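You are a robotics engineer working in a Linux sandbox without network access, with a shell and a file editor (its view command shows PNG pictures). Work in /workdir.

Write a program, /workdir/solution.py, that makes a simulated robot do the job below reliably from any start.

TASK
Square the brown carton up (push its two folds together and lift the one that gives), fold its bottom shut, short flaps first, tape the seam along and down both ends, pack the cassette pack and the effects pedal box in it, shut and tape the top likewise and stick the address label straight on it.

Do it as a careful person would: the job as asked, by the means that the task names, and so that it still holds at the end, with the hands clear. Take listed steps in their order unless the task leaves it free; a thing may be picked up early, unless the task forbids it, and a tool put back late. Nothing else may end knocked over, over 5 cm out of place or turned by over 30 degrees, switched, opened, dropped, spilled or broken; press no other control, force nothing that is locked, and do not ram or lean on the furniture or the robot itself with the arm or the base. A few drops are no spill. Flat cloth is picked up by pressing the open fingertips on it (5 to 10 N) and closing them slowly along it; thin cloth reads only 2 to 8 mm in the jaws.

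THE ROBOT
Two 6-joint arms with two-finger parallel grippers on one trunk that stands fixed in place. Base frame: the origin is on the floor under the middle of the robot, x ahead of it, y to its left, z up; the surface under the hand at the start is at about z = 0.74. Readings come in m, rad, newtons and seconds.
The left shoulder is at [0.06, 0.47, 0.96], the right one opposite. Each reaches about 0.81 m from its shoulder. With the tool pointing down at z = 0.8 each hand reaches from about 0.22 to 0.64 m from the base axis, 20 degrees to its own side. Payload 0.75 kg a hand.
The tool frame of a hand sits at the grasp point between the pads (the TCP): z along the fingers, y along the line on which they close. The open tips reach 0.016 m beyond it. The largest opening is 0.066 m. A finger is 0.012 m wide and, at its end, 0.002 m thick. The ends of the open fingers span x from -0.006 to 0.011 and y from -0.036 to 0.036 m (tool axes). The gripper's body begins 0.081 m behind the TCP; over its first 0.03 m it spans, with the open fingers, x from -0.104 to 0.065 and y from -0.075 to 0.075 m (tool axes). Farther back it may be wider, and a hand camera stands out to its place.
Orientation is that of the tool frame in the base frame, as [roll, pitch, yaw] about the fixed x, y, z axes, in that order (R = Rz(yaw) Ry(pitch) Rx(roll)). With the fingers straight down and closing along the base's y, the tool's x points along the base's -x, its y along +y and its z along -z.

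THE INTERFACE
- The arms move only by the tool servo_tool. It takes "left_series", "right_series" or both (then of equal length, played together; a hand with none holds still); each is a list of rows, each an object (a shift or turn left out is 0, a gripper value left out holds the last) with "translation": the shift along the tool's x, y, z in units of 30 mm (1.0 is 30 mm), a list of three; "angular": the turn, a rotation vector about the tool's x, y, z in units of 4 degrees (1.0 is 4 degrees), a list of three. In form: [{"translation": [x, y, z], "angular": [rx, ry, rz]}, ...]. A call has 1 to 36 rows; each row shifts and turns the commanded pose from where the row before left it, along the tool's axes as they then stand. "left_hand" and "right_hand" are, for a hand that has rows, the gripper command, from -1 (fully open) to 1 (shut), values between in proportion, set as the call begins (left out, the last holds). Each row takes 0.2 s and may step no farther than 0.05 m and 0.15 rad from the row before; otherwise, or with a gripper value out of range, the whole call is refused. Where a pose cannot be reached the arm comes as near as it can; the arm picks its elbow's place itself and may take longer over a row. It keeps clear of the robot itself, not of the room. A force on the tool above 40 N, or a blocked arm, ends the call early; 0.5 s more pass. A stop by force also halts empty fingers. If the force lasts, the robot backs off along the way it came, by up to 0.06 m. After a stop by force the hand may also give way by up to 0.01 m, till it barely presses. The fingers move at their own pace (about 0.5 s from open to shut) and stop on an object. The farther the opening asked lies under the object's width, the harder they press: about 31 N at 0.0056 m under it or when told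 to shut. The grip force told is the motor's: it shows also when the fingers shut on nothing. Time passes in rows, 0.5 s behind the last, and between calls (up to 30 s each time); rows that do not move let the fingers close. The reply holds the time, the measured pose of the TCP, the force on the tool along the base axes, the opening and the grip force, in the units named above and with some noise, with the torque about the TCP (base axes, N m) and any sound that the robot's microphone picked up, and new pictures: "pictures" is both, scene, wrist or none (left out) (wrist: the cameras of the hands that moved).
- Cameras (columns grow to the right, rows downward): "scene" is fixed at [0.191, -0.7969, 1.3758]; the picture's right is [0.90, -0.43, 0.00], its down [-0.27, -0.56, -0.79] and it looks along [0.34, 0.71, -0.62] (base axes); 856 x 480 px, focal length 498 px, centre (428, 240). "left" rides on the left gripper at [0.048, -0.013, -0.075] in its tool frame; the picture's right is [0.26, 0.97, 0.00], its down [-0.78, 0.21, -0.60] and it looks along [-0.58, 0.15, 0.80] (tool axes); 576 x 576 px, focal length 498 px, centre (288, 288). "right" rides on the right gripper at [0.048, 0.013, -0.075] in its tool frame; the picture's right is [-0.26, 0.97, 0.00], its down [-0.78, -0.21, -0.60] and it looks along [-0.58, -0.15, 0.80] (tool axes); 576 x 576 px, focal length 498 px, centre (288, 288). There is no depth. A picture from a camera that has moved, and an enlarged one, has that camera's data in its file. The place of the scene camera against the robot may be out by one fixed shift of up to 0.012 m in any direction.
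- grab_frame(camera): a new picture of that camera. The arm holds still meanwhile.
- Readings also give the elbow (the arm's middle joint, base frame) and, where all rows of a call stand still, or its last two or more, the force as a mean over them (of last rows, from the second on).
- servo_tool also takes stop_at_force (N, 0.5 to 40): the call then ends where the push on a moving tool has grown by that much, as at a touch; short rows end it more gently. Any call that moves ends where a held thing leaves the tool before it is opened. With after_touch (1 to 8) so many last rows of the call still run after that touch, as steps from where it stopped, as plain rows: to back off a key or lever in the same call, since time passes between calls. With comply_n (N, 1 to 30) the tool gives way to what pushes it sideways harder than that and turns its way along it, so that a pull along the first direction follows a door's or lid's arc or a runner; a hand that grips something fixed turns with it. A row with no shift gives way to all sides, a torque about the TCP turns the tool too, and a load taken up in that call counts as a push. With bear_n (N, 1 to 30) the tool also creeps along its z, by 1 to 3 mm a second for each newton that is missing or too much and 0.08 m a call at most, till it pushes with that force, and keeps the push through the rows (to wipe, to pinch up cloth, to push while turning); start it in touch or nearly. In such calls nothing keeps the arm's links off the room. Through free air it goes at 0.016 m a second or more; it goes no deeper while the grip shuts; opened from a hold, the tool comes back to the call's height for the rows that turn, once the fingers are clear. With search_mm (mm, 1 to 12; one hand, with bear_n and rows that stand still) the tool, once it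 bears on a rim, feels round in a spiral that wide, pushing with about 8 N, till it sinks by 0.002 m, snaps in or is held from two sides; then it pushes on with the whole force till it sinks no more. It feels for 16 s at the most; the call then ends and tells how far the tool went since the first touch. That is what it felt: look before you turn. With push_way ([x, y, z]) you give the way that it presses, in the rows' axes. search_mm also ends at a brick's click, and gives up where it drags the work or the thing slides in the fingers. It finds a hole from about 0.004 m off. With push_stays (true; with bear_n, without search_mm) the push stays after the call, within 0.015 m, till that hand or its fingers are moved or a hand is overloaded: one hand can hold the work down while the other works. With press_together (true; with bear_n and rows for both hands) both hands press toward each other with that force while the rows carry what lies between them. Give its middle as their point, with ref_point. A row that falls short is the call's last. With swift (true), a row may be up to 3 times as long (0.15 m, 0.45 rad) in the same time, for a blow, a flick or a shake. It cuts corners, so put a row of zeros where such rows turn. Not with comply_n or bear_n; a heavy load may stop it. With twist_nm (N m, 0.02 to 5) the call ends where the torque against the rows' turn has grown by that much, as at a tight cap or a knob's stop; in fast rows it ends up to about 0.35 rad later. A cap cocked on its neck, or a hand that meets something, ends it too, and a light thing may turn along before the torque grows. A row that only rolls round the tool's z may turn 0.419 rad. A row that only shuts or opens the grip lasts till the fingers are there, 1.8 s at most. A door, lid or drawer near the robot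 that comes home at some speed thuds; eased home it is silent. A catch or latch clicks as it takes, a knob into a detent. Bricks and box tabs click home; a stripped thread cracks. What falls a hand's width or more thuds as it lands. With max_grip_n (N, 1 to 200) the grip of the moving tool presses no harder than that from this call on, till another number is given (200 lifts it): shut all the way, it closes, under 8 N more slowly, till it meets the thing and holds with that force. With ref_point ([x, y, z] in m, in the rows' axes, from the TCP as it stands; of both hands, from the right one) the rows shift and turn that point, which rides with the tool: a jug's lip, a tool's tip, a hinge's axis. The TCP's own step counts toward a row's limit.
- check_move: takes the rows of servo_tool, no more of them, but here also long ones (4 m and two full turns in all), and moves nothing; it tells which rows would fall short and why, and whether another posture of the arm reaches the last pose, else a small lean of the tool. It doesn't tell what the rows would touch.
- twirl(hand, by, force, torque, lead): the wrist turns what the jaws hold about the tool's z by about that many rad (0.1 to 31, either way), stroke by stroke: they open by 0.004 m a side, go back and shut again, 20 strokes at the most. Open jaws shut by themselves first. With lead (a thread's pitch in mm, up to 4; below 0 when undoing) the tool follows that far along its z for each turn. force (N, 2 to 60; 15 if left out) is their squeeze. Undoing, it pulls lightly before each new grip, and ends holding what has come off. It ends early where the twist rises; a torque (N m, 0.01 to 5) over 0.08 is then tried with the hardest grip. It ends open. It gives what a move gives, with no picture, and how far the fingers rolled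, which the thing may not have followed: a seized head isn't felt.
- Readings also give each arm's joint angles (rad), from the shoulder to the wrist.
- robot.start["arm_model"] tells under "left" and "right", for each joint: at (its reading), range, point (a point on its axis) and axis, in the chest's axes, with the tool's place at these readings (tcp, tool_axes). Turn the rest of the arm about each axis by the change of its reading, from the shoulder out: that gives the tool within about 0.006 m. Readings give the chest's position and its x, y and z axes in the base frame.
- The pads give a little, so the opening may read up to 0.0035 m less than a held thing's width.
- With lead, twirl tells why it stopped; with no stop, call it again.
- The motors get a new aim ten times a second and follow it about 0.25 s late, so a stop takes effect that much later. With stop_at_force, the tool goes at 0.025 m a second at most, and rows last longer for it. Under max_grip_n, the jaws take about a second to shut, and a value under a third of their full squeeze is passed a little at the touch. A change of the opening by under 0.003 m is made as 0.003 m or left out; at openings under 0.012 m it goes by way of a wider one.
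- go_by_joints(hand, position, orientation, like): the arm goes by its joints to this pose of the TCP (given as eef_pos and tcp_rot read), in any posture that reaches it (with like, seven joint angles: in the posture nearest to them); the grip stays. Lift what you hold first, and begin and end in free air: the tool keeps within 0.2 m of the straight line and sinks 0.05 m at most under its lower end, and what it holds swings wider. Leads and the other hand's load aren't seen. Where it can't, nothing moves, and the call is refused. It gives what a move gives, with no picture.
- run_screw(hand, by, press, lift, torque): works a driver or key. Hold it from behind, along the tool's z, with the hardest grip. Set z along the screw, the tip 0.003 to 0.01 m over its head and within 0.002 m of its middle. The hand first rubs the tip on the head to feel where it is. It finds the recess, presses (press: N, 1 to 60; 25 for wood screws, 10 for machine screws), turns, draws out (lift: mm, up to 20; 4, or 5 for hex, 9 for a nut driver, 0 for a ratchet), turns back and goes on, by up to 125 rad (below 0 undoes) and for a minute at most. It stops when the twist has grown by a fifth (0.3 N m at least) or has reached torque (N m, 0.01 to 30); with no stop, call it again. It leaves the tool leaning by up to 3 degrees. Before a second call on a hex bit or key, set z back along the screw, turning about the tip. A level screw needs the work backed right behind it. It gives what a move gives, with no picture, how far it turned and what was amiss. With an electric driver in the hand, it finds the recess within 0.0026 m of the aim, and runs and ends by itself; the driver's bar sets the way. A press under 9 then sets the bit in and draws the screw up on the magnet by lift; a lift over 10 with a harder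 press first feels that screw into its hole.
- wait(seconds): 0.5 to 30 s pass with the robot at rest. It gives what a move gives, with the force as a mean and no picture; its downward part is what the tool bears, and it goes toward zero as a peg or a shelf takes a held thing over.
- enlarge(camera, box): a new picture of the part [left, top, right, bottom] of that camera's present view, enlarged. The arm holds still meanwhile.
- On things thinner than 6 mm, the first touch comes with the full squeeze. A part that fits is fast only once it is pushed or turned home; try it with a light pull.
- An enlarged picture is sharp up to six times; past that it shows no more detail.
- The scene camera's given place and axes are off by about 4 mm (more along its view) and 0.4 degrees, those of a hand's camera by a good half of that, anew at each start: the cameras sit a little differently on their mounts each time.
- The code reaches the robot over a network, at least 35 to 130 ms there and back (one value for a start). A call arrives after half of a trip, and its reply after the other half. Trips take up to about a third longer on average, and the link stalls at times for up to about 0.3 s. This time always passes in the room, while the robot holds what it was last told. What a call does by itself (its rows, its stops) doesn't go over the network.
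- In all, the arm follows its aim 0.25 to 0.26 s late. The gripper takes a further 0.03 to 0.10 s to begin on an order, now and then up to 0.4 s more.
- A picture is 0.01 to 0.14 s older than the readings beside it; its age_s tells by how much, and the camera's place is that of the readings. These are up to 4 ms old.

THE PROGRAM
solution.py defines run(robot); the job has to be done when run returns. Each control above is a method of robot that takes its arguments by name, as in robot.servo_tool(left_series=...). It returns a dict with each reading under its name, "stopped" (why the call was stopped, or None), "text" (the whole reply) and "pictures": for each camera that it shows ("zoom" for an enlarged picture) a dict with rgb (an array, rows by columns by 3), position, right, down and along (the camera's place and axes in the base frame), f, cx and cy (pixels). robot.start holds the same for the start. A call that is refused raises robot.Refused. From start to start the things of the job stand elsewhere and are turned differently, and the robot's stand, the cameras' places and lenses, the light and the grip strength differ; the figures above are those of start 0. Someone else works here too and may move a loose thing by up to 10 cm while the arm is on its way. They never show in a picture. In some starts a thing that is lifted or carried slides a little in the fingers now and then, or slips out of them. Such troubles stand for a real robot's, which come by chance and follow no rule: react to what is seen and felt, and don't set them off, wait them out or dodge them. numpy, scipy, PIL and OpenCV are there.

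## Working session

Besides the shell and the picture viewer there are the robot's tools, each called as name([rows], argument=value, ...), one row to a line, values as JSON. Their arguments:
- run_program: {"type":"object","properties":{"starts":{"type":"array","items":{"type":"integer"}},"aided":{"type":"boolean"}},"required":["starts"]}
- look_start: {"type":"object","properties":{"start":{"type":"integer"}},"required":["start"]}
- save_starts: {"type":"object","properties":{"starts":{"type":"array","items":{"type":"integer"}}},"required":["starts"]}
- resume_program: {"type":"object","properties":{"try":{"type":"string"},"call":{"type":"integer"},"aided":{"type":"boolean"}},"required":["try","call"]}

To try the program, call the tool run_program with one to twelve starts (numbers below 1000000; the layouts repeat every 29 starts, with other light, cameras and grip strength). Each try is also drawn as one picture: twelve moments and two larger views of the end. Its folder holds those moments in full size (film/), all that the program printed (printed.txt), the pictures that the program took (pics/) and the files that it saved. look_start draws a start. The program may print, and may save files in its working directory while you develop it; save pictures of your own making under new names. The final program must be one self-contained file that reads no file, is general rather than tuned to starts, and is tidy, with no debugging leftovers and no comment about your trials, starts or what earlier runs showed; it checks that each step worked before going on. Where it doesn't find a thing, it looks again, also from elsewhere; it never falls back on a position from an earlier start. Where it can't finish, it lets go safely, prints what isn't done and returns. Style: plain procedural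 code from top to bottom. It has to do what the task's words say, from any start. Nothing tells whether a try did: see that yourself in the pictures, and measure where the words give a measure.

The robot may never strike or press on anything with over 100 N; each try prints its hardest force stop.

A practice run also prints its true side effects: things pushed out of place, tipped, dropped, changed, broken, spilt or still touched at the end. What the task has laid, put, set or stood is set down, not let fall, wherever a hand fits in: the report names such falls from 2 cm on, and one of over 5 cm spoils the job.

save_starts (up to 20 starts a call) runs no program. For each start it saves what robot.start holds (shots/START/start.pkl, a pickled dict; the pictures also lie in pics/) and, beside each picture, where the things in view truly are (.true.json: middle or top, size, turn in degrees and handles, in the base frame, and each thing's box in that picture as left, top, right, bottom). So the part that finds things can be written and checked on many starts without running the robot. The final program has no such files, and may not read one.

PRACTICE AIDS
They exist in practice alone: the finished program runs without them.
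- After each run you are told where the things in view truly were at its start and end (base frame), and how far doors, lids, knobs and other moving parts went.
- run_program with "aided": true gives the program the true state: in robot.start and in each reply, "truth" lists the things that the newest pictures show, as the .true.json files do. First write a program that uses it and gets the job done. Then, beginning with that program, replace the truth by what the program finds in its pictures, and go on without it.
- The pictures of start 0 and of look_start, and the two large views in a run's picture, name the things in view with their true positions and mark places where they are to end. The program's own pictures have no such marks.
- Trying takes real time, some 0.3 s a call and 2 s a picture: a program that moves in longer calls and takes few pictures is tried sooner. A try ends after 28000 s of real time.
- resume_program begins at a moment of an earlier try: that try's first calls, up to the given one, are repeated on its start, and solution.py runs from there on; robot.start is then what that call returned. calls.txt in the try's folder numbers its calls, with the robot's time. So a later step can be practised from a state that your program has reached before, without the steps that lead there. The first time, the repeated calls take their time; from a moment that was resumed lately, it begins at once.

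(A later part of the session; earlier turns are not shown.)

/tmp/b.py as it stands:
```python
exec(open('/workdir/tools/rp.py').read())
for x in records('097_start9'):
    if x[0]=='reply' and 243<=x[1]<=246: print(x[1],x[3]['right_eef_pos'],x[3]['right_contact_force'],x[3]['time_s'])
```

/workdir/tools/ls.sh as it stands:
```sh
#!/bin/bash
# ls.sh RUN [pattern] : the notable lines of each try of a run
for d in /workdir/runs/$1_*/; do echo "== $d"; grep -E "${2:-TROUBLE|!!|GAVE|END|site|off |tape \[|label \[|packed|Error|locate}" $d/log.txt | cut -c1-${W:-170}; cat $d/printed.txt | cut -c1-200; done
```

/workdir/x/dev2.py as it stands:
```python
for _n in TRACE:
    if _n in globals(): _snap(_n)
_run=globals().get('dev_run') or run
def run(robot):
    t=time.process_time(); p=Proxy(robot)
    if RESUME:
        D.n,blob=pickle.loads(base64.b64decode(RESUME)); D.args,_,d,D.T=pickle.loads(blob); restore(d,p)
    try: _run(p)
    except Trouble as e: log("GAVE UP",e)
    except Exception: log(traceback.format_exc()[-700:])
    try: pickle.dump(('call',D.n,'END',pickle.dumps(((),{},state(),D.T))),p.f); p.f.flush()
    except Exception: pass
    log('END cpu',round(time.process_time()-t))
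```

run_program(starts=[40,43,44,46], aided=true)

```text
start 40: the program ran to its end; ended at 850 s after 486 calls; force stops 0; side effects: none; picture: runs/123_start40/film.png
truly, at the start (base frame, m): brown carton middle [0.488, -0.128, 0.742], turned -95.0 degrees; cassette pack middle [0.454, 0.301, 0.775], turned -125.0 degrees; brown carton inside top [0.443, -0.125, 0.818], turned -95.0 degrees; effects pedal box middle [0.369, 0.112, 0.764], turned -106.0 degrees; address label middle [0.62, 0.24, 0.815], turned -90.0 degrees; brown carton left bottom flap middle [0.405, -0.092, 0.748], turned to 0.0 degrees (shut 90.0, open 0.0); brown carton front bottom flap middle [0.399, -0.121, 0.742], turned to 0.0 degrees (shut 90.0, open 0.0); brown carton back bottom flap middle [0.387, -0.271, 0.751], turned to 0.0 degrees (shut 90.0, open 0.0); brown carton left wall middle [0.49, -0.098, 0.748], turned to 2.0 degrees (shut 90.0, open 0.0); brown carton back wall middle [0.476, -0.278, 0.751], turned to 178.0 degrees (shut 90.0, open 0.0); brown carton left top flap middle [0.575, -0.105, 0.748], turned to 0.0 degrees (shut 90.0, open 0.0); brown carton front top flap middle [0.576, -0.135, 0.742], turned to 0.0 degrees (shut 90.0, open 0.0); brown carton back top flap middle [0.564, -0.285, 0.751], turned to 0.0 degrees (shut 90.0, open 0.0); label feeder middle [0.646, 0.24, 0.777], turned -90.0 degrees
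truly, at the end (base frame, m): brown carton middle [0.506, -0.127, 0.866], turned 128.0 degrees; cassette pack middle [0.454, 0.301, 0.775], turned -125.0 degrees; brown carton inside top [0.446, -0.175, 0.911], turned 128.0 degrees; effects pedal box middle [0.391, 0.143, 0.764], turned -169.0 degrees; address label middle [0.62, 0.24, 0.815], turned -90.0 degrees; red tape gun middle [0.535, -0.487, 0.769], turned 10.0 degrees; label feeder middle [0.646, 0.24, 0.777], turned -90.0 degrees
truly, parts that move: brown carton left bottom flap turns from 90 (shut) to 0 (open) degrees: 0 at the start, 0 to 112.1 on the way, 90 at the end; brown carton front bottom flap turns from 90 (shut) to 0 (open) degrees: 0 at the start, -0.5 to 90.4 on the way, 90.3 at the end; brown carton back bottom flap turns from 90 (shut) to 0 (open) degrees: 0 at the start, -0.2 to 90.3 on the way, 90.3 at the end; brown carton left wall turns from 90 (shut) to 0 (open) degrees: 2 at the start, 2 to 135 on the way, 87.5 at the end; brown carton back wall turns from 90 (shut) to 0 (open) degrees: 178 at the start, 45 to 178 on the way, 92.5 at the end; brown carton left top flap turns from 90 (shut) to 0 (open) degrees: 0 at the start, 0 to 0 on the way, 0 at the end; brown carton front top flap turns from 90 (shut) to 0 (open) degrees: 0 at the start, -1.5 to 1.2 on the way, 0.4 at the end; brown carton back top flap turns from 90 (shut) to 0 (open) degrees: 0 at the start, 0 to 1.3 on the way, 1.1 at the end
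Trying again, since the tape was not cut.
Trying again, since the long flaps do not lie flat.
Trying again, since the long flaps do not lie flat.
Trying again, since the long flaps do not lie flat.
Stopped, since the long flaps do not lie flat. Not done: shutting and taping the bottom, packing the goods, shutting and taping the top, sticking the label on.

start 43: the program ran to its end; ended at 1352 s after 822 calls; force stops 0; side effects: none; picture: runs/123_start43/film.png
truly, at the start (base frame, m): brown carton middle [0.477, -0.092, 0.742], turned -75.0 degrees; cassette pack middle [0.501, 0.118, 0.775], turned 12.0 degrees; brown carton inside top [0.434, -0.104, 0.818], turned -75.0 degrees; effects pedal box middle [0.395, 0.27, 0.764], turned -113.0 degrees; address label middle [0.573, 0.306, 0.815], turned -98.0 degrees; brown carton left bottom flap middle [0.387, -0.085, 0.748], turned to 0.0 degrees (shut 90.0, open 0.0); brown carton front bottom flap middle [0.392, -0.115, 0.742], turned to 0.0 degrees (shut 90.0, open 0.0); brown carton left wall middle [0.469, -0.063, 0.748], turned to 2.0 degrees (shut 90.0, open 0.0); brown carton back bottom flap middle [0.431, -0.26, 0.751], turned to 0.0 degrees (shut 90.0, open 0.0); brown carton right bottom flap middle [0.442, -0.288, 0.744], turned to -0.0 degrees (shut 90.0, open 0.0); brown carton back wall middle [0.516, -0.237, 0.751], turned to 178.0 degrees (shut 90.0, open 0.0); brown carton left top flap middle [0.551, -0.041, 0.748], turned to 0.0 degrees (shut 90.0, open 0.0); brown carton front top flap middle [0.563, -0.069, 0.742], turned to 0.0 degrees (shut 90.0, open 0.0); brown carton right wall middle [0.524, -0.266, 0.744], turned to 2.0 degrees (shut 90.0, open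 0.0); brown carton back top flap middle [0.602, -0.213, 0.751], turned to 0.0 degrees (shut 90.0, open 0.0); brown carton right top flap middle [0.606, -0.244, 0.744], turned to -0.0 degrees (shut 90.0, open 0.0)
truly, at the end (base frame, m): brown carton middle [0.385, -0.219, 0.792], turned 130.0 degrees; address label middle [0.41, -0.19, 0.845], turned -140.0 degrees; label feeder middle [0.599, 0.302, 0.777], turned -98.0 degrees
truly, parts that move: brown carton left bottom flap turns from 90 (shut) to 0 (open) degrees: 0 at the start, 0 to 108.8 on the way, 89.7 at the end; brown carton front bottom flap turns from 90 (shut) to 0 (open) degrees: 0 at the start, -2 to 90.4 on the way, 90 at the end; brown carton left wall turns from 90 (shut) to 0 (open) degrees: 2 at the start, 2 to 131.6 on the way, 89.1 at the end; brown carton back bottom flap turns from 90 (shut) to 0 (open) degrees: 0 at the start, -2.6 to 90.4 on the way, 90 at the end; brown carton right bottom flap turns from 90 (shut) to 0 (open) degrees: -0 at the start, -0 to 167 on the way, 96.6 at the end; brown carton back wall turns from 90 (shut) to 0 (open) degrees: 178 at the start, 48.4 to 178 on the way, 90.9 at the end; brown carton left top flap turns from 90 (shut) to 0 (open) degrees: 0 at the start, 0 to 111 on the way, 90 at the end; brown carton front top flap turns from 90 (shut) to 0 (open) degrees: 0 at the start, -0.6 to 90.4 on the way, 90.3 at the end
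The carton is packed, taped and labelled.

start 44: the program ran to its end; ended at 1299 s after 777 calls; force stops 0; side effects: none; picture: runs/123_start44/film.png
truly, at the start (base frame, m): brown carton middle [0.484, -0.125, 0.742], turned -107.0 degrees; cassette pack middle [0.422, 0.132, 0.775], turned 36.0 degrees; brown carton inside top [0.441, -0.111, 0.818], turned -107.0 degrees; effects pedal box middle [0.573, 0.079, 0.764], turned 13.0 degrees; address label middle [0.58, 0.199, 0.815], turned -76.0 degrees; brown carton back bottom flap middle [0.355, -0.242, 0.751], turned to 0.0 degrees (shut 90.0, open 0.0); brown carton front bottom flap middle [0.399, -0.098, 0.742], turned to 0.0 degrees (shut 90.0, open 0.0); brown carton left bottom flap middle [0.412, -0.071, 0.748], turned to 0.0 degrees (shut 90.0, open 0.0); brown carton back wall middle [0.439, -0.268, 0.751], turned to 178.0 degrees (shut 90.0, open 0.0); brown carton left wall middle [0.493, -0.096, 0.748], turned to 2.0 degrees (shut 90.0, open 0.0); brown carton back top flap middle [0.524, -0.294, 0.751], turned to 0.0 degrees (shut 90.0, open 0.0); brown carton left top flap middle [0.574, -0.121, 0.748], turned to 0.0 degrees (shut 90.0, open 0.0); brown carton front top flap middle [0.569, -0.151, 0.742], turned to 0.0 degrees (shut 90.0, open 0.0)
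truly, at the end (base frame, m): brown carton middle [0.392, -0.223, 0.792], turned 133.0 degrees; address label middle [0.423, -0.192, 0.845], turned -137.0 degrees; red tape gun middle [0.556, -0.525, 0.769], turned 31.0 degrees; brown carton left top flap middle [0.494, -0.22, 0.839], turned to 89.9 degrees (shut 90.0, open 0.0); brown carton front top flap middle [0.42, -0.197, 0.843], turned to 90.3 degrees (shut 90.0, open 0.0); brown carton left wall middle [0.521, -0.248, 0.792], turned to 89.1 degrees (shut 90.0, open 0.0); label feeder middle [0.605, 0.205, 0.777], turned -76.0 degrees
truly, parts that move: brown carton back bottom flap turns from 90 (shut) to 0 (open) degrees: 0 at the start, 0 to 90.4 on the way, 90 at the end; brown carton front bottom flap turns from 90 (shut) to 0 (open) degrees: 0 at the start, -2.7 to 90.3 on the way, 90 at the end; brown carton left bottom flap turns from 90 (shut) to 0 (open) degrees: 0 at the start, 0 to 109 on the way, 89.7 at the end; brown carton back wall turns from 90 (shut) to 0 (open) degrees: 178 at the start, 46.1 to 178 on the way, 90.9 at the end; brown carton left wall turns from 90 (shut) to 0 (open) degrees: 2 at the start, 2 to 133.9 on the way, 89.1 at the end; brown carton back top flap turns from 90 (shut) to 0 (open) degrees: 0 at the start, -1.4 to 90.4 on the way, 90.2 at the end; brown carton left top flap turns from 90 (shut) to 0 (open) degrees: 0 at the start, 0 to 108 on the way, 89.9 at the end; brown carton front top flap turns from 90 (shut) to 0 (open) degrees: 0 at the start, -2.7 to 90.3 on the way, 90.3 at the end
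The carton is packed, taped and labelled.

start 46: the program ran to its end; ended at 1411 s after 812 calls; force stops 0; side effects: none; picture: runs/123_start46/film.png
truly, at the start (base frame, m): brown carton middle [0.488, -0.139, 0.742], turned -76.0 degrees; cassette pack middle [0.453, 0.076, 0.775], turned 74.0 degrees; brown carton inside top [0.445, -0.15, 0.818], turned -76.0 degrees; effects pedal box middle [0.35, 0.118, 0.764], turned 87.0 degrees; address label middle [0.456, 0.247, 0.815], turned -87.0 degrees; brown carton left bottom flap middle [0.398, -0.13, 0.748], turned to 0.0 degrees (shut 90.0, open 0.0); brown carton front bottom flap middle [0.402, -0.161, 0.742], turned to 0.0 degrees (shut 90.0, open 0.0); brown carton left wall middle [0.481, -0.11, 0.748], turned to 2.0 degrees (shut 90.0, open 0.0); brown carton back bottom flap middle [0.439, -0.306, 0.751], turned to 0.0 degrees (shut 90.0, open 0.0); label feeder middle [0.482, 0.248, 0.777], turned -87.0 degrees; brown carton back wall middle [0.525, -0.284, 0.751], turned to 178.0 degrees (shut 90.0, open 0.0); brown carton left top flap middle [0.563, -0.089, 0.748], turned to 0.0 degrees (shut 90.0, open 0.0); brown carton front top flap middle [0.574, -0.117, 0.742], turned to 0.0 degrees (shut 90.0, open 0.0); brown carton back top flap middle [0.611, -0.262, 0.751], turned to 0.0 degrees (shut 90.0, open 0.0)
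truly, at the end (base frame, m): brown carton middle [0.387, -0.227, 0.792], turned 134.0 degrees; address label middle [0.415, -0.195, 0.845], turned -136.0 degrees; red tape gun middle [0.539, -0.511, 0.769], turned 41.0 degrees; label feeder middle [0.482, 0.248, 0.777], turned -87.0 degrees; brown carton left top flap middle [0.489, -0.222, 0.839], turned to 89.9 degrees (shut 90.0, open 0.0); brown carton front top flap middle [0.415, -0.2, 0.843], turned to 90.2 degrees (shut 90.0, open 0.0); brown carton left wall middle [0.516, -0.25, 0.792], turned to 89.2 degrees (shut 90.0, open 0.0)
truly, parts that move: brown carton left bottom flap turns from 90 (shut) to 0 (open) degrees: 0 at the start, 0 to 107.6 on the way, 89.7 at the end; brown carton front bottom flap turns from 90 (shut) to 0 (open) degrees: 0 at the start, -0.8 to 90.3 on the way, 90 at the end; brown carton left wall turns from 90 (shut) to 0 (open) degrees: 2 at the start, 2 to 133.3 on the way, 89.2 at the end; brown carton back bottom flap turns from 90 (shut) to 0 (open) degrees: 0 at the start, -0.1 to 90.4 on the way, 90 at the end; brown carton back wall turns from 90 (shut) to 0 (open) degrees: 178 at the start, 46.7 to 178 on the way, 90.8 at the end; brown carton left top flap turns from 90 (shut) to 0 (open) degrees: 0 at the start, -0.2 to 106.5 on the way, 89.9 at the end; brown carton front top flap turns from 90 (shut) to 0 (open) degrees: 0 at the start, -0.2 to 90.4 on the way, 90.2 at the end; brown carton back top flap turns from 90 (shut) to 0 (open) degrees: 0 at the start, -0.3 to 90.4 on the way, 90.2 at the end
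Trying again, since a finger came down on the tape gun.
The carton is packed, taped and labelled.
```

```bash
cd /workdir; tools/ls.sh 123 "TROUBLE|!!.*(force|reach|block|crack|thud)|GAVE|END|tape \[|label \[|packed|Error|site" | cut -c1-260
```

```text
== /workdir/runs/123_start40/
[119] > choose_site
[119]       site [  0.45  -0.15 130.  ] edges 0.312 0.408 car [ 0.1 -1.5  0.6] cas [ 2.1 -0.6 -2.2] eff [ 1.9 -0.6  1.3] lab [ 1.2 -1.4 -0.4] tap [ 1.7 -2.1  0.2]
[380]    TROUBLE the tape was not cut ['run_tape:2372']
[422]     TROUBLE the long flaps do not lie flat ['hold_shut:2287']
[442]     TROUBLE the long flaps do not lie flat ['hold_shut:2287']
[460]     TROUBLE the long flaps do not lie flat ['hold_shut:2287']
[480]     TROUBLE the long flaps do not lie flat ['hold_shut:2287']
[480] GAVE 
[486] END cpu 128
Trying again, since the tape was not cut.
Trying again, since the long flaps do not lie flat.
Trying again, since the long flaps do not lie flat.
Trying again, since the long flaps do not lie flat.
Stopped, since the long flaps do not lie flat. Not done: shutting and taping the bottom, packing the goods, shutting and taping the top, sticking the label on.
== /workdir/runs/123_start43/
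[142] > choose_site
[142]       site [  0.45  -0.15 130.  ] edges 0.316 0.408 car [  86.9 -282.4 -179. ] cas [ 3.   6.3 -1. ] eff [0.6 5.8 2.5] lab [4.6 7.4 0.4] tap [9.2 7.7 1.1]
[443]        tape [0.96 1.   1.  ]
[525]        packed 1.0
[590]        packed 1.0
[773]        tape [1. 1. 1.]
[774]       see label [  0.576   0.316 172.449] err [2.6 9.6 0.4] q0.54
[779]       see label [  0.576   0.317 172.597] err [ 3.1 10.9  0.6] q0.45
[822]        label [  4.128 -39.413   0.589]
[822] END cpu 155
The carton is packed, taped and labelled.
== /workdir/runs/123_start44/
[117] > choose_site
[117]       site [  0.45  -0.15 130.  ] edges 0.308 0.352 car [-3.   1.1 -0.2] cas [-3.  -1.3 -0.5] eff [-4.  -0.3 -0.2] lab [-3.  -0.9 -0.1] tap [-3.8 -0.9  0.7]
[387]        tape [1. 1. 1.]
[465]        packed 1.0
[520]        packed 1.0
[731]        tape [1. 1. 1.]
[732]       see label [   0.578    0.198 -166.261] err [-2.2 -0.7 -0.3] q0.65
[737]       see label [   0.577    0.198 -166.298] err [-2.5 -0.7 -0.3] q0.61
[777]        label [  0.55  -33.261  -0.106]
[777] END cpu 127
The carton is packed, taped and labelled.
== /workdir/runs/123_start46/
[126] > choose_site
[126]       site [  0.45  -0.15 130.  ] edges 0.26 0.352 car [-0.6 -3.6  0.1] cas [ 1.5 -4.2 -0.5] eff [ 1.4 -1.5 -1.4] lab [ 3.2 -2.4 -1.1] tap [-3.6 -4.8  0.6]
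[367]      TROUBLE a finger came down on the tape gun ['pick:1910']
[464]        tape [1. 1. 1.]
[555]        packed 1.0
[579]        packed 1.0
[764]        tape [1. 1. 1.]
[765]       see label [   0.459    0.245 -177.829] err [ 2.6 -2.2 -0.8] q0.64
[772]       see label [   0.458    0.245 -177.548] err [ 2.2 -2.2 -0.5] q0.61
[777]   !! servo_tool  left hand out of reach, approached as far as the arm can: row 26 (row 26: the arm would meet the robot's body; short by 0.005 m an
[812]        label [  3.296 -34.361  -1.   ]
[812] END cpu 157
Trying again, since a finger came down on the tape gun.
The carton is packed, taped and labelled.
```

View /workdir/runs/123_start40/film.png

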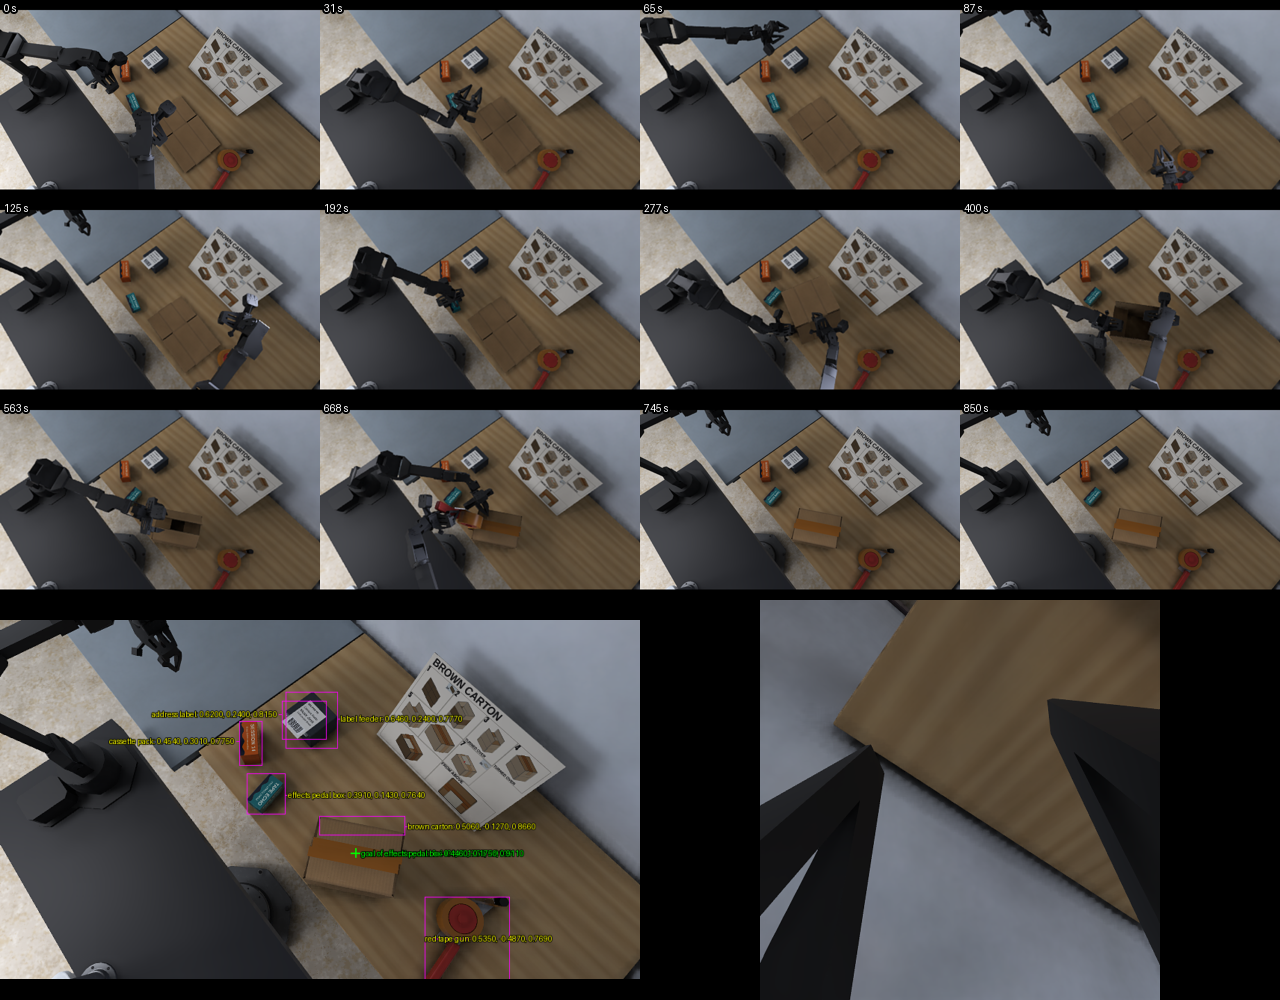

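```bash
cd /workdir; awk -F'[][]' '$2>=345 && $2<=425' runs/123_start40/log.txt | cut -c1-230; echo; grep -n "" runs/123_start40/calls.txt | sed -n '366,392p' | cut -c1-200
```

```text
[348]       gun psi 53.6 [117.  32. 148.] q0.31 err [ 2. -2.  1.]
[352]       gun psi 51.3 [122.  35. 142.] q0.31 err [ 1. -2.  2.]
[352]   > run_tape
[358]       feel right [-4.2  5.4  0. ] lag [ 0.9 -0.7 -4. ]
[362]       feel right [0.  0.  4.7] lag [2.  0.7 0.2]
[376]       feel right [ 5.8 -7.4  0. ] lag [-0.6 -0.2 -3.9]
[380]    TROUBLE the tape was not cut ['run_tape:2372']
[380]  > let_go
[391]   !! go_by_joints  heard: snap
[404]       see tape gun [ 0.536 -0.489 10.056] err [ 0.8 -2.1  0.1] q0.35
[408]  > check_table
[410]       carton [ 0.446 -0.174] [128.  -2.  39.  90.  56.  91.] q0.35 err [ 0. -0.] 0 z0.866 tilt90 lwNone fNone lNone bNone rNone
[410]  > tape_seam
[410]   > get_ready_to_tape
[410]    > hold_shut
[415]       carton [ 0.445 -0.174] [128.  -3.  39.  89.  56.  93.] q0.25 err [-0. -0.] 0 z0.866 tilt90 lw88 f90 l90 b90 r101
[422]       carton [ 0.443 -0.17 ] [128.  -3.  39.  90.  57.  92.] q0.32 err [-2.  3.] 0 z0.866 tilt90 lw88 f90 l90 b90 r101
[422]     TROUBLE the long flaps do not lie flat ['hold_shut:2287']
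[422]   > let_go

366:366 635.6 s go_by_joints
367:367 636.7 s go_by_joints
368:368 638.3 s servo_tool
369:369 641.3 s servo_tool
370:370 649.2 s servo_tool
371:371 654.8 s servo_tool
372:372 656.3 s servo_tool
373:373 657.1 s servo_tool
374:374 657.9 s servo_tool
375:375 658.7 s servo_tool
376:376 659.5 s servo_tool
377:377 663.2 s servo_tool
378:378 667.7 s servo_tool
379:379 671.1 s servo_tool
380:380 673.6 s servo_tool
381:381 674.8 s servo_tool
382:382 675.8 s servo_tool
383:383 677.0 s servo_tool
384:384 678.3 s servo_tool
385:385 679.5 s servo_tool
386:386 680.7 s servo_tool
387:387 681.9 s servo_tool
388:388 683.2 s servo_tool
389:389 684.0 s servo_tool
390:390 686.2 s go_by_joints
391:391 688.1 s go_by_joints
392:392 690.1 s go_by_joints
```

```bash
cd /workdir; awk -F'[][]' '$2>=360 && $2<=386' runs/123_start40/verbose.txt | cut -c1-330 | head -60; cat b.py | head -150
```

```text
[360]     roll 2321 r [ 0.51  -0.24   1.126] lag [-1.8 -0.9  2.7] F [0. 0. 0.] [ 7.  4. -2.] w 21.9
[360]    > feel right 0.025
[361]   !! servo_tool  heard: rip
[361]     feel 439 r [ 0.507 -0.24   1.125] lag [-1.8 -1.  -4.7] F [ 0.  0. -7.] [6. 3. 9.] w 21.9
[362]     feel 446 r [ 0.505 -0.241  1.124] lag [2.  0.7 0.2] F [ 0.  0. -7.] [-4. -3. -5.] w 21.9
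[362]       feel right [0.  0.  4.7] lag [2.  0.7 0.2]
[363]   !! servo_tool  heard: rip, rip, rip, rip
[363]     roll 2321 r [ 0.42  -0.13   1.122] lag [ 1.5 -1.3  0.6] F [-1.  1. -7.] [-2. -6. -0.] w 21.9
[364]     run_tape 2357 l [ 0.368 -0.074  0.964] lag [-0.7  0.6  1.3] F [0. 0. 0.] [ 5. -9.  0.] w 50.0
[365]     approach 539 l [ 0.368 -0.074  0.964] lag [-0.5  0.5  1. ] F [0. 0. 0.] [ 3. -7. -0.] w 0.0
[368]     run_tape 2359 l [ 0.448 -0.093  0.94 ] lag [ 0.6 -0.6 -2.2] F [0. 0. 0.] [-7.  8.  1.] w 0.0
[369]     run_tape 2360 l [ 0.449 -0.094  0.935] lag [ 0.2  0.4 -7.6] F [  0.   0. -22.] [ 7. -7. 29.] w 0.0
[370]   !! servo_tool  heard: rip, rip, rip, rip
[371]     roll 2321 r [0.278 0.051 1.038] lag [-0.1  1.3  0.4] F [0. 0. 0.] [-0.  2. -1.] w 21.9
[371]    > feel right 0.025
[372]     feel 439 r [0.289 0.037 1.038] lag [-1.2  3.  -3.8] F [ 3. -4.  0.] [-2. 16. -4.] w 22.3
[373]     feel 439 r [0.292 0.034 1.039] lag [-2.2  3.1 -4.4] F [ 3. -4.  0.] [-1. 15. -4.] w 22.8
[374]   !! servo_tool  heard: rip
[374]     feel 439 r [0.293 0.032 1.039] lag [-0.9  2.1 -3.9] F [ 3. -4.  0.] [-2. 16. -4.] w 23.1
[375]     feel 439 r [0.293 0.031 1.039] lag [-0.2  0.3 -3.7] F [ 3. -4.  0.] [-2. 15. -4.] w 23.1
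[376]     feel 446 r [0.293 0.031 1.04 ] lag [-0.6 -0.2 -3.9] F [ 3. -4.  0.] [-2. 16. -3.] w 23.3
[376]       feel right [ 5.8 -7.4  0. ] lag [-0.6 -0.2 -3.9]
[377]   !! servo_tool  heard: rip
[377]     roll 2321 r [0.288 0.036 0.985] lag [-0.1  0.9 -1.7] F [ 3. -4.  0.] [-2. 16. -6.] w 23.6
[378]     roll 2321 r [ 0.331 -0.016  1.046] lag [-2.1 -1.7 -6.9] F [ 2. -3.  0.] [-1. 13.  1.] w 23.5
[379]     roll 2321 r [ 0.331 -0.015  1.044] lag [ -4.4  -3.2 -10.8] F [ 2. -3.  0.] [-5. -1. -1.] w 24.0
[380]     roll 2321 r [0.317 0.003 1.029] lag [-2.1  0.7  1.6] F [0. 0. 0.] [-1. -9. -6.] w 23.1
[380]    TROUBLE the tape was not cut ['run_tape:2372']
[380]  > let_go
[381]     let_go 1984 l [ 0.448 -0.093  0.937] lag [-0.3 -0.1 -1.4] F [0. 0. 0.] [-2.  2. -2.] w 0.0
[382]     let_go 1984 r [0.317 0.004 1.026] lag [-0.8  0.   2.1] F [0. 0. 0.] [-1. -3. -4.] w 23.1
[383]     let_go 1998 l [ 0.448 -0.093  0.938] lag [-0.4 -0.1 -2.9] F [0. 0. 0.] [ 3. -2. -2.] w 20.1
[384]     back_off 1248 l [ 0.45  -0.073  0.948] lag [-0.8  1.1  0.9] F [0. 0. 0.] [ 8. -9. -1.] w 20.1
[385]     back_off 1248 l [ 0.452 -0.053  0.961] lag [-0.3  1.9  1.2] F [0. 0. 0.] [ 8. -7. -1.] w 20.1
[386]     back_off 1248 l [ 0.453 -0.031  0.973] lag [1.2 0.8 1.6] F [0. 0. 0.] [ 7. -7. -1.] w 20.1
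#!/usr/bin/env python3
# b.py [-r RUN NAME[:k]] extra files   |   b.py final
import sys,glob,pickle,base64,py_compile
a=sys.argv[1:]; s=''.join(open(f).read() for f in sorted(glob.glob('/workdir/f/*.py')))
def records(run):
    f=open(glob.glob(f'/workdir/runs/{run}*')[0]+'/rec.pkl','rb')
    try:
        while True: yield pickle.load(f)
    except EOFError: pass
if a!=['final']:
    res=''
    if a and a[0]=='-r':
        name,k=(a[2].split(':')+['0'])[:2]; got=[x for x in records(a[1]) if x[0]=='call' and x[2]==name][int(k)]
        res=base64.b64encode(pickle.dumps((got[1],got[3]))).decode(); print('resume at call',len(open(glob.glob(f'/workdir/runs/{a[1]}*')[0]+'/calls.txt').readlines())-sum(x[0]=='reply' and x[1]>got[1] for x in records(a[1])),'(own count',got[1],')'); a=a[3:]
    s+=open('/workdir/x/dev.py').read()+open('/workdir/x/hooks.py').read()+''.join(open('/workdir/'+f).read() for f in a)+f'RESUME={res!r}\n'+open('/workdir/x/dev2.py').read()
open('/workdir/solution.py','w').write(s.rstrip('\n')+'\n'); py_compile.compile('/workdir/solution.py',doraise=True)
```

```bash
cd /workdir; for s in 43 44 46; do echo == $s; grep -n -B12 -A3 "snap" runs/123_start$s/verbose.txt | grep -v "> \|rip$" | cut -d- -f2- | cut -c1-140 | grep -v " l \["; grep "gun psi" runs/123_start$s/log.txt | cut -c1-100; done
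```

```text
== 43
[407]     roll 2321 r [0.291 0.048 1.037] lag [-0.7 -0.1 -0.6] F [0. 0. 0.] [-0.  2. -1.] w 21.8
[408]     feel 439 r [0.295 0.041 1.035] lag [ 0.4  0.8 -2.3] F [ 3. -4.  0.] [-2. 14. -5.] w 21.8
[409]     feel 446 r [0.295 0.041 1.035] lag [ 0.5  0.7 -2.4] F [ 3. -4.  0.] [-2. 15. -5.] w 21.8
[409]       feel right [ 0.2 -0.3  0. ] lag [ 0.5  0.7 -2.4]
[410]     roll 2321 r [0.291 0.046 0.981] lag [-0.4  2.4 -1.2] F [ 3. -4.  0.] [-2. 13. -6.] w 22.1
278:[411]   !! servo_tool  heard: snap
[411]     roll 2321 r [ 0.333 -0.005  1.036] lag [-1.2  0.8 -1. ] F [ 3. -3.  0.] [-1. 12. -3.] w 22.3
[412]     roll 2321 r [0.318 0.015 1.026] lag [-1.7 -0.3  0.8] F [0. 0. 0.] [-1. -8. -5.] w 22.3
-
[715]     roll 2321 r [ 0.625 -0.365  0.924] lag [ 0.5 -0.8  0.2] F [0. 0. 0.] [-8.  1. -4.] w 21.8
[716]     settle 466 r [ 0.626 -0.366  0.924] lag [ 0.5 -0.9 -0.1] F [0. 0. 0.] [-6.  0. -4.] w 21.8
[718]       gun psi 42.2 [138.  34. 119.] q0.32 err [6. 4. 5.]
[720]     roll 2321 r [ 0.621 -0.36   0.917] lag [-0.2  0.2  1.8] F [0. 0. 0.] [10. -2. -6.] w 21.8
[721]     feel 439 r [ 0.616 -0.357  0.918] lag [-0.4  0.7 -0.9] F [-4.  4.  0.] [12. -7. -7.] w 21.8
[722]     feel 446 r [ 0.616 -0.356  0.919] lag [ 0.3 -0.3 -1.4] F [-4.  4.  0.] [-1. -3. -5.] w 21.8
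[722]       feel right [ 0.5 -0.6  0. ] lag [ 0.3 -0.3 -1.4]
[724]     roll 2321 r [ 0.519 -0.237  1.047] lag [-0.6 -0.2  2.7] F [0. 0. 0.] [ 9.  2. -4.] w 21.8
-
[727]     roll 2321 r [ 0.427 -0.132  1.044] lag [ 0.4 -0.   0.5] F [-1.  1. -7.] [-3. -6.  2.] w 21.8
[736]     roll 2321 r [0.28  0.043 0.962] lag [-1.   0.4  0.6] F [0. 0. 0.] [-1. -9. -4.] w 21.8
[737]     feel 439 r [0.283 0.036 0.961] lag [ 0.7  1.8 -2.5] F [ 4. -4.  0.] [-4. 14. -6.] w 22.0
[738]     feel 446 r [0.284 0.035 0.962] lag [ 0.1  1.1 -2.6] F [ 4. -4.  0.] [-4. 14. -5.] w 22.0
[738]       feel right [ 0.6 -0.7  0. ] lag [ 0.1  1.1 -2.6]
[739]     roll 2321 r [0.279 0.041 0.907] lag [ 0.6  2.7 -1.7] F [ 3. -4.  0.] [-3. 12. -8.] w 22.1
595:[740]   !! servo_tool  heard: snap
[740]     roll 2321 r [ 0.323 -0.009  0.961] lag [-0.8  0.9 -0.1] F [ 3. -3.  0.] [-2. 11. -5.] w 22.1
[741]     roll 2321 r [0.308 0.009 0.952] lag [-0.9  1.9  0.8] F [0. 0. 0.] [-1. -9. -4.] w 22.1
[381]       gun psi 39.6 [146.  34. 111.] q0.40 err [5. 6. 4.]
[386]       gun psi 40.6 [144.  33. 113.] q0.40 err [3. 5. 3.]
[390]       gun psi 39.7 [145.  34. 110.] q0.32 err [5. 5. 5.]
[418]       gun psi 39.1 [146.  38. 109.] q0.41 err [2. 4. 3.]
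[422]       gun psi 44.3 [139.  34. 122.] q0.40 err [5. 5. 5.]
[711]       gun psi 42.0 [141.  34. 118.] q0.41 err [5. 5. 5.]
[714]       gun psi 42.8 [138.  33. 121.] q0.39 err [4. 5. 4.]
[718]       gun psi 42.2 [138.  34. 119.] q0.32 err [6. 4. 5.]
[748]       gun psi 42.7 [138.  40. 121.] q0.42 err [2. 4. 3.]
[752]       gun psi 49.8 [126.  34. 137.] q0.41 err [5. 5. 5.]
== 44
[344]     roll 2321 r [0.268 0.035 1.033] lag [-0.3  1.4 -0. ] F [0. 0. 0.] [-0. -0. -2.] w 21.6
[345]     feel 439 r [0.277 0.024 1.035] lag [-1.2  2.  -4.9] F [ 3. -4.  0.] [-2. 11. -5.] w 22.1
[346]     feel 439 r [0.279 0.022 1.035] lag [-1.5  2.3 -5.8] F [ 3. -4.  0.] [-4. 12. -4.] w 22.4
[347]     feel 439 r [0.28  0.021 1.036] lag [-1.4  1.6 -6.1] F [ 3. -4.  0.] [-3. 12. -5.] w 22.4
[348]     feel 439 r [0.281 0.019 1.036] lag [-0.7  1.3 -6.2] F [ 3. -4.  0.] [-4. 12. -4.] w 22.7
[349]     feel 446 r [0.282 0.018 1.036] lag [-0.9  1.4 -6.6] F [ 3. -4.  0.] [-4. 12. -4.] w 23.0
[349]       feel right [ 5.4 -6.7  0. ] lag [-0.9  1.4 -6.6]
[350]     roll 2321 r [0.278 0.024 0.981] lag [-1.2  2.1 -4. ] F [ 3. -4.  0.] [-2. 10. -7.] w 23.2
250:[351]   !! servo_tool  heard: snap
[351]     roll 2321 r [ 0.319 -0.029  1.041] lag [-3.3  1.4 -9.5] F [ 3. -3.  0.] [-2. 11. -1.] w 23.2
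[352]     roll 2321 r [ 0.306 -0.009  1.025] lag [-3.1  1.4 -1.2] F [0. 0. 0.] [-1. -6. -4.] w 22.7
-
[670]     settle 473 r [ 0.635 -0.366  0.927] lag [-0.1 -0.6 -0.6] F [0. 0. 0.] [-6.  1. -4.] w 21.8
[672]       gun psi 52.0 [118.  34. 144.] q0.33 err [-2. -0.  1.]
[674]     roll 2321 r [ 0.631 -0.363  0.924] lag [-1.9 -0.6 -2.8] F [0. 0. 0.] [11. -1. -5.] w 21.8
[675]     feel 439 r [ 0.624 -0.356  0.925] lag [ 1.2 -3.2 -5.6] F [-4.  4.  0.] [12. -3. -5.] w 21.8
[676]     feel 439 r [ 0.622 -0.355  0.925] lag [ 0.4 -1.8 -5.5] F [-4.  4.  0.] [13. -5. -4.] w 22.1
[677]     feel 446 r [ 0.621 -0.354  0.926] lag [ 0.1 -1.1 -6.3] F [-4.  4.  0.] [13. -6. -5.] w 22.1
[677]       feel right [-3.2  3.5  0. ] lag [ 0.1 -1.1 -6.3]
[679]     roll 2321 r [ 0.517 -0.237  1.055] lag [-1.6 -2.8 -1.6] F [0. 0. 0.] [ 6.  3. -3.] w 21.8
-
[682]     roll 2321 r [ 0.419 -0.135  1.044] lag [ 3.  -2.8  0.3] F [-1.  1. -7.] [-2. -5. -0.] w 21.8
[691]     roll 2321 r [0.261 0.034 0.964] lag [ 0.6 -2.  -1.5] F [0. 0. 0.] [ 1. -8. -4.] w 21.8
[692]     feel 439 r [0.272 0.022 0.965] lag [-0.8  0.2 -5.3] F [ 4. -4.  0.] [-2. 10. -6.] w 22.1
[693]     feel 446 r [0.273 0.021 0.965] lag [-0.7  0.2 -5.5] F [ 4. -4.  0.] [-2. 11. -6.] w 22.1
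[693]       feel right [ 0.4 -0.5  0. ] lag [-0.7  0.2 -5.5]
[694]     roll 2321 r [0.267 0.026 0.91 ] lag [-1.1  1.4 -4.4] F [ 3. -4.  0.] [-2. 11. -7.] w 22.1
597:[695]   !! servo_tool  heard: snap
[695]     roll 2321 r [ 0.314 -0.023  0.965] lag [-2.5  0.1 -4.1] F [ 3. -3.  0.] [-2.  9. -5.] w 22.1
[696]     roll 2321 r [ 0.296 -0.003  0.956] lag [-0.  -1.4 -2.7] F [0. 0. 0.] [-1. -7. -4.] w 22.1
[315]       gun psi 40.7 [141.  32. 118.] q0.42 err [-2. -1.  0.]
[321]       gun psi 41.0 [139.  35. 119.] q0.32 err [-2. -1.  1.]
[326]       gun psi 41.0 [139.  35. 120.] q0.34 err [-3. -1.  1.]
[358]       gun psi 39.6 [142.  41. 117.] q0.30 err [-3. -1.  1.]
[363]       gun psi 53.9 [115.  33. 150.] q0.45 err [-3. -1.  1.]
[663]       gun psi 52.6 [119.  33. 144.] q0.46 err [-3. -1.  1.]
[667]       gun psi 52.3 [118.  34. 143.] q0.33 err [-3. -2.  1.]
[672]       gun psi 52.0 [118.  34. 144.] q0.33 err [-2. -0.  1.]
[703]       gun psi 55.6 [110.  39. 149.] q0.32 err [-3. -1.  3.]
[708]       gun psi 52.6 [119.  39. 145.] q0.43 err [-2. -1. -1.]
== 46
[425]     roll 2321 r [0.271 0.039 1.038] lag [-1.1  0.5 -0.3] F [0. 0. 0.] [ 0.  0. -2.] w 21.8
[426]     feel 439 r [0.28  0.026 1.037] lag [ 0.6  0.7 -2.2] F [ 4. -4.  0.] [-4. 15. -4.] w 22.1
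[427]     feel 446 r [0.28  0.026 1.038] lag [ 0.6  0.7 -2.4] F [ 4. -4.  0.] [-4. 15. -3.] w 22.1
[427]       feel right [ 0.1 -0.1  0. ] lag [ 0.6  0.7 -2.4]
[428]     roll 2321 r [0.275 0.032 0.983] lag [ 0.   1.6 -1.4] F [ 3. -4.  0.] [-4. 14. -6.] w 22.1
320:[429]   !! servo_tool  heard: snap
[429]     roll 2321 r [ 0.319 -0.02   1.039] lag [-0.9 -0.9 -2.2] F [ 3. -3.  0.] [-3. 13. -2.] w 22.4
[430]     roll 2321 r [ 0.306 -0.001  1.028] lag [-2.1  1.1  0.1] F [0. 0. 0.] [-1. -7. -6.] w 22.1
-
[704]     settle 473 r [ 0.635 -0.365  0.925] lag [-0.7 -0.   1.2] F [0. 0. 0.] [ 8. -0. -6.] w 21.8
[706]       gun psi 51.5 [121.  36. 141.] q0.32 err [-4. -3.  4.]
[708]     roll 2321 r [ 0.631 -0.361  0.917] lag [-0.4  0.   3.3] F [0. 0. 0.] [12. -1. -5.] w 21.8
[709]     feel 439 r [ 0.624 -0.354  0.918] lag [ 2.3 -2.7 -0.6] F [-4.  4.  0.] [14. -3. -5.] w 21.8
[710]     feel 439 r [ 0.622 -0.354  0.919] lag [ 1.1 -0.9 -1.1] F [-4.  4.  0.] [15. -5. -5.] w 21.8
[711]     feel 446 r [ 0.621 -0.354  0.92 ] lag [ 0.5  0.3 -1.3] F [-4.  4.  0.] [14. -4. -5.] w 21.8
[711]       feel right [-3.4  3.6  0. ] lag [ 0.5  0.3 -1.3]
[713]     roll 2321 r [ 0.515 -0.239  1.052] lag [-2.3 -0.   1.8] F [0. 0. 0.] [ 6.  4. -2.] w 21.8
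-
[716]     roll 2321 r [ 0.414 -0.138  1.044] lag [ 3.3 -1.8  1.2] F [-1.  1. -7.] [-3. -5. -1.] w 21.8
[725]     roll 2321 r [0.254 0.029 0.966] lag [-0.9 -2.9 -2.1] F [0. 0. 0.] [ 0. -8. -4.] w 21.8
[726]     feel 439 r [0.263 0.017 0.965] lag [-0.5 -0.4 -4.9] F [ 4. -4.  0.] [-4. 12. -6.] w 22.1
[727]     feel 446 r [0.264 0.017 0.965] lag [-0.9 -0.3 -5. ] F [ 4. -4.  0.] [-4. 11. -6.] w 22.1
[727]       feel right [ 0. -0.  0.] lag [-0.9 -0.3 -5. ]
[728]     roll 2321 r [0.258 0.022 0.911] lag [-0.8  0.7 -4.5] F [ 3. -4.  0.] [-4. 10. -8.] w 22.1
614:[729]   !! servo_tool  heard: snap
[729]     roll 2321 r [ 0.306 -0.026  0.966] lag [-1.3 -1.6 -3. ] F [ 3. -3.  0.] [-2. 11. -5.] w 22.1
[730]     roll 2321 r [ 0.29  -0.008  0.956] lag [-1.8 -0.9 -1.8] F [0. 0. 0.] [-0. -7. -4.] w 22.1
[398]       gun psi 49.8 [127.  36. 136.] q0.43 err [-3. -5.  3.]
[403]       gun psi 52.0 [121.  34. 142.] q0.30 err [-5.  0.  2.]
[407]       gun psi 51.4 [122.  35. 141.] q0.29 err [-5. -2.  3.]
[436]       gun psi 52.1 [123.  35. 142.] q0.27 err [-5. -1. -0.]
[442]       gun psi 52.0 [121.  41. 142.] q0.44 err [-3. -4.  2.]
[697]       gun psi 49.1 [127.  34. 137.] q0.43 err [-4. -4.  2.]
[700]       gun psi 51.4 [121.  35. 141.] q0.31 err [-6. -1.  2.]
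[706]       gun psi 51.5 [121.  36. 141.] q0.32 err [-4. -3.  4.]
[737]       gun psi 51.7 [121.  41. 140.] q0.30 err [-6.  1.  2.]
[742]       gun psi 52.2 [120.  42. 143.] q0.44 err [-3. -4.  2.]
```

```bash
cd /workdir; cat x/hooks.py | cut -c1-260; cat x/dev2.py | cut -c1-200; ls x; cat x/q2.py | cut -c1-220
```

```text
TRACE='''calibrate solve_calibration survey choose_site lay_out carry pin_lower_flap lift_fold square_up stand_up slide_to pinch_wall fold_end_a fold_end_b fold_near_flap hold_shut take_gun get_ready_to_tape run_tape put_gun_back
turn_over bring_near pack take_label stick_label let_go check_table open_carton shut_and_tape pack_goods label_carton tape_seam look_again look_at_carton locate opening_angle see_gun feel pick set_down'''.split()
QUIET={'look_again','look_at_carton','opening_angle','see_gun','feel','pick','set_down','solve_calibration'}
_fit=fit
def fit(*a,**k): r=_fit(*a,**k); D.q=r[2]; return r
_bfit=best_fit
def best_fit(*a,**k): r=_bfit(*a,**k); D.q=r[2]; return r
def _cal(r,*a): log('  off',np.degrees(r[0][LEFT]).round(1),np.degrees(r[0][RIGHT]).round(1)); return r
def perr(name):
    t=tpose(name); x=S.pose[name]
    return '?' if t is None else vec((x[0]-t[0])*1000,(x[1]-t[1])*1000,wrap(x[2]-t[2],180 if name in GOODS else 360)).round(1)
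def _look(r,name,*a): log('      see',name[:8],S.pose[name],'err',perr(name),f'q{D.q:.2f}'); return r
def tcs():
    t=D.last.get('brown carton'); x=S.pose[CARTON]
    if not t: return '-'
    g=lambda k:round(D.last['brown carton '+k]['now']) if 'brown carton '+k in D.last else None
    end='bottom' if len(x)==4 or S.rim==BOTTOM_UP else 'top'
    c=vec(t['centre'][:2]); k=180 if len(x)>4 else 360
    if len(x)>4: y=heading(x[2]-90)[:2]; e=c-x[:2]; e=e-y*np.sign(e@y)*HALF_SHORT if abs(e@y)>0.04 else e
    else: e=c-x[:2]
    return f"err {(-e*1000).round(0)} {wrap(x[2]-t['yaw'],k):.0f} z{t['centre'][2]} tilt{t['tilt']} lw{g('left wall')} "+(' '.join(f"{w[0]}{g(w+' '+end+' flap')}" for w in ('front','left','back','right')) if len(x)>4 else '')
def _lc(r,*a,**k): x=S.pose[CARTON]; log('      carton',x[:2],x[2:].round(0),f'q{D.q:.2f}',tcs()); return r
def _oa(r,*a): log('      angle',r and round(r,1),'over',round(S.over_fold,1),f'q{D.q:.2f}',tcs()); return r
def _gun(r):
    t=D.last.get('red tape gun'); p,R=where(RIGHT)
    log('      gun psi',np.degrees(np.arctan2(S.gun[1][2,0],abs(S.gun[1][0,0]))).round(1),(S.contact[RIGHT]*1000).round(),f'q{D.q:.2f}','err',t and ((p+R@S.gun[0]-t['centre'])*1000).round()); return r
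def _feel(r,h,*a,**k): log('      feel',h,(r*1000).round(1),'lag',(lag(h)*1000).round(1)); return r
def _site(r): log('      site',S.site,'edges',round(S.near_edge,3),round(S.left_edge,3),*[f'{n[:3]} {perr(n)}' for n in TN]); return r
AFTER.update(solve_calibration=_cal,look_again=_look,look_at_carton=_lc,opening_angle=_oa,see_gun=_gun,feel=_feel,choose_site=_site)
def _val(tag):
    def f(r,*a,**k): log('      ',tag,np.round(np.array(r,float),2)); return r
    return f
AFTER.update(tape_shares=_val('tape'),is_packed=_val('packed')); TRACE+=['tape_shares','is_packed']; QUIET|={'tape_shares','is_packed'}
AFTER.update(label_on_carton=lambda r:(log('       label',vec(r)*vec(1000,1000,1)),r)[1]); TRACE+=['label_on_carton']; QUIET|={'label_on_carton'}
_gu=give_up
def give_up(): log('GAVE',traceback.format_exc()[-900:] if not isinstance(sys.exc_info()[1],Trouble) else ''); _gu()
_np=new_place
def new_place(name,zone,use=None): r=_np(name,zone,use); log('      place',name[:3],use and use.__name__,round(r[0]*1000),r[1]); return r
_ls=label_skew
def label_skew(): r=_ls(); log('      skew',r); return r
for _n in TRACE:
    if _n in globals(): _snap(_n)
_run=globals().get('dev_run') or run
def run(robot):
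    t=time.process_time(); p=Proxy(robot)
    if RESUME:
        D.n,blob=pickle.loads(base64.b64decode(RESUME)); D.args,_,d,D.T=pickle.loads(blob); restore(d,p)
    try: _run(p)
    except Trouble as e: log("GAVE UP",e)
    except Exception: log(traceback.format_exc()[-700:])
    try: pickle.dump(('call',D.n,'END',pickle.dumps(((),{},state(),D.T))),p.f); p.f.flush()
    except Exception: pass
    log('END cpu',round(time.process_time()-t))
a.py
b.py
c1.py
c2.py
dev.py
dev2.py
hooks.py
id.py
pb.py
q1.py
q2.py
def dev_run(robot):
    at, r = END + ROLLER_RADIUS, ROLLER_RADIUS
    p=look_at_carton(); note_carton(vec(*p[:4],90,90,90,90)); see_gun()
    press(LEFT, -UP * 18)
    roll((-at - 0.008, -0.055, 125))
    wall = feel(RIGHT, taping(-at, -0.055, 125), S.d * 5.5)
    roll((-at, -0.01, 125, 5.5, 1), (-at, -0.01, 125), (-at - 0.003, 0.01, 115), (-END - 0.005, 0.022, 95), (-0.098, 0.02, 80), off=wall)
    top = feel(RIGHT, moved(taping(-0.098, r, 80), wall), -UP * 7)
    roll((-0.05, r, 74, 1, -7), (0.01, r, 70, 1, -7), off=wall + top)
    del S.way_out[LEFT]
    move(LEFT, holding(0.06, 0), holding(0.06, 0.008), holding(0.075, 0.02), holding(0.12, 0.03), step=0.006)
    approach(LEFT, steadying(0.045, 0.035), steadying(0, 0.01), steadying(0, 0), grip_to=0)
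    move(LEFT, steadying(0, 0.01), step=0.012)
    move(LEFT, steadying(0, 0), (*steadying(0, 0), -UP * 22), step=0.005)
    e=6
    roll((0.06, r, 56, 1, -9), (0.098, r, 45+e, 1, -9), (0.098, r, 45+e), (0.105, 0.024, 42+e), (END + 0.024, 0.02, 38+e),
         (at + 0.012, -0.012, 32+e), off=wall + top)
    log('q',S.q[RIGHT],lag(RIGHT))
    wall = top + feel(RIGHT, moved(taping(at, -0.012, 32+e), top), -S.d * 5.5)
    log('q',S.q[RIGHT],lag(RIGHT)); picture(SCENE)
    roll((at, -0.035, 28+e, -5.5, -1), (at, -0.055, 25+e, -5.5, -1), (at, -0.055, 28+e, -5), off=wall)
    log('q',S.q[RIGHT],lag(RIGHT))
    for a in range(37,59,3):
        roll((at, -0.055, a, -4), off=wall); log(a,S.reply.get('heard'),lag(RIGHT))
    roll((at, -0.055, 55), (at + 0.015, -0.06, 55), (at + 0.028, -0.065, 55), off=wall)
    move(LEFT, steadying(0, 0), steadying(0.01, 0.025), steadying(0.08, 0.09), step=0.01)
    park(LEFT)
    roll(*TAPE_EXIT, step=0.02)
    put_gun_back()
    park(RIGHT)
    S.taped.add(S.rim)
    look_at_carton()
    tape_shares()
    v=view_from(LEFT,on_carton(END,0,-0.03),S.d+0.4*UP,0.22)
```

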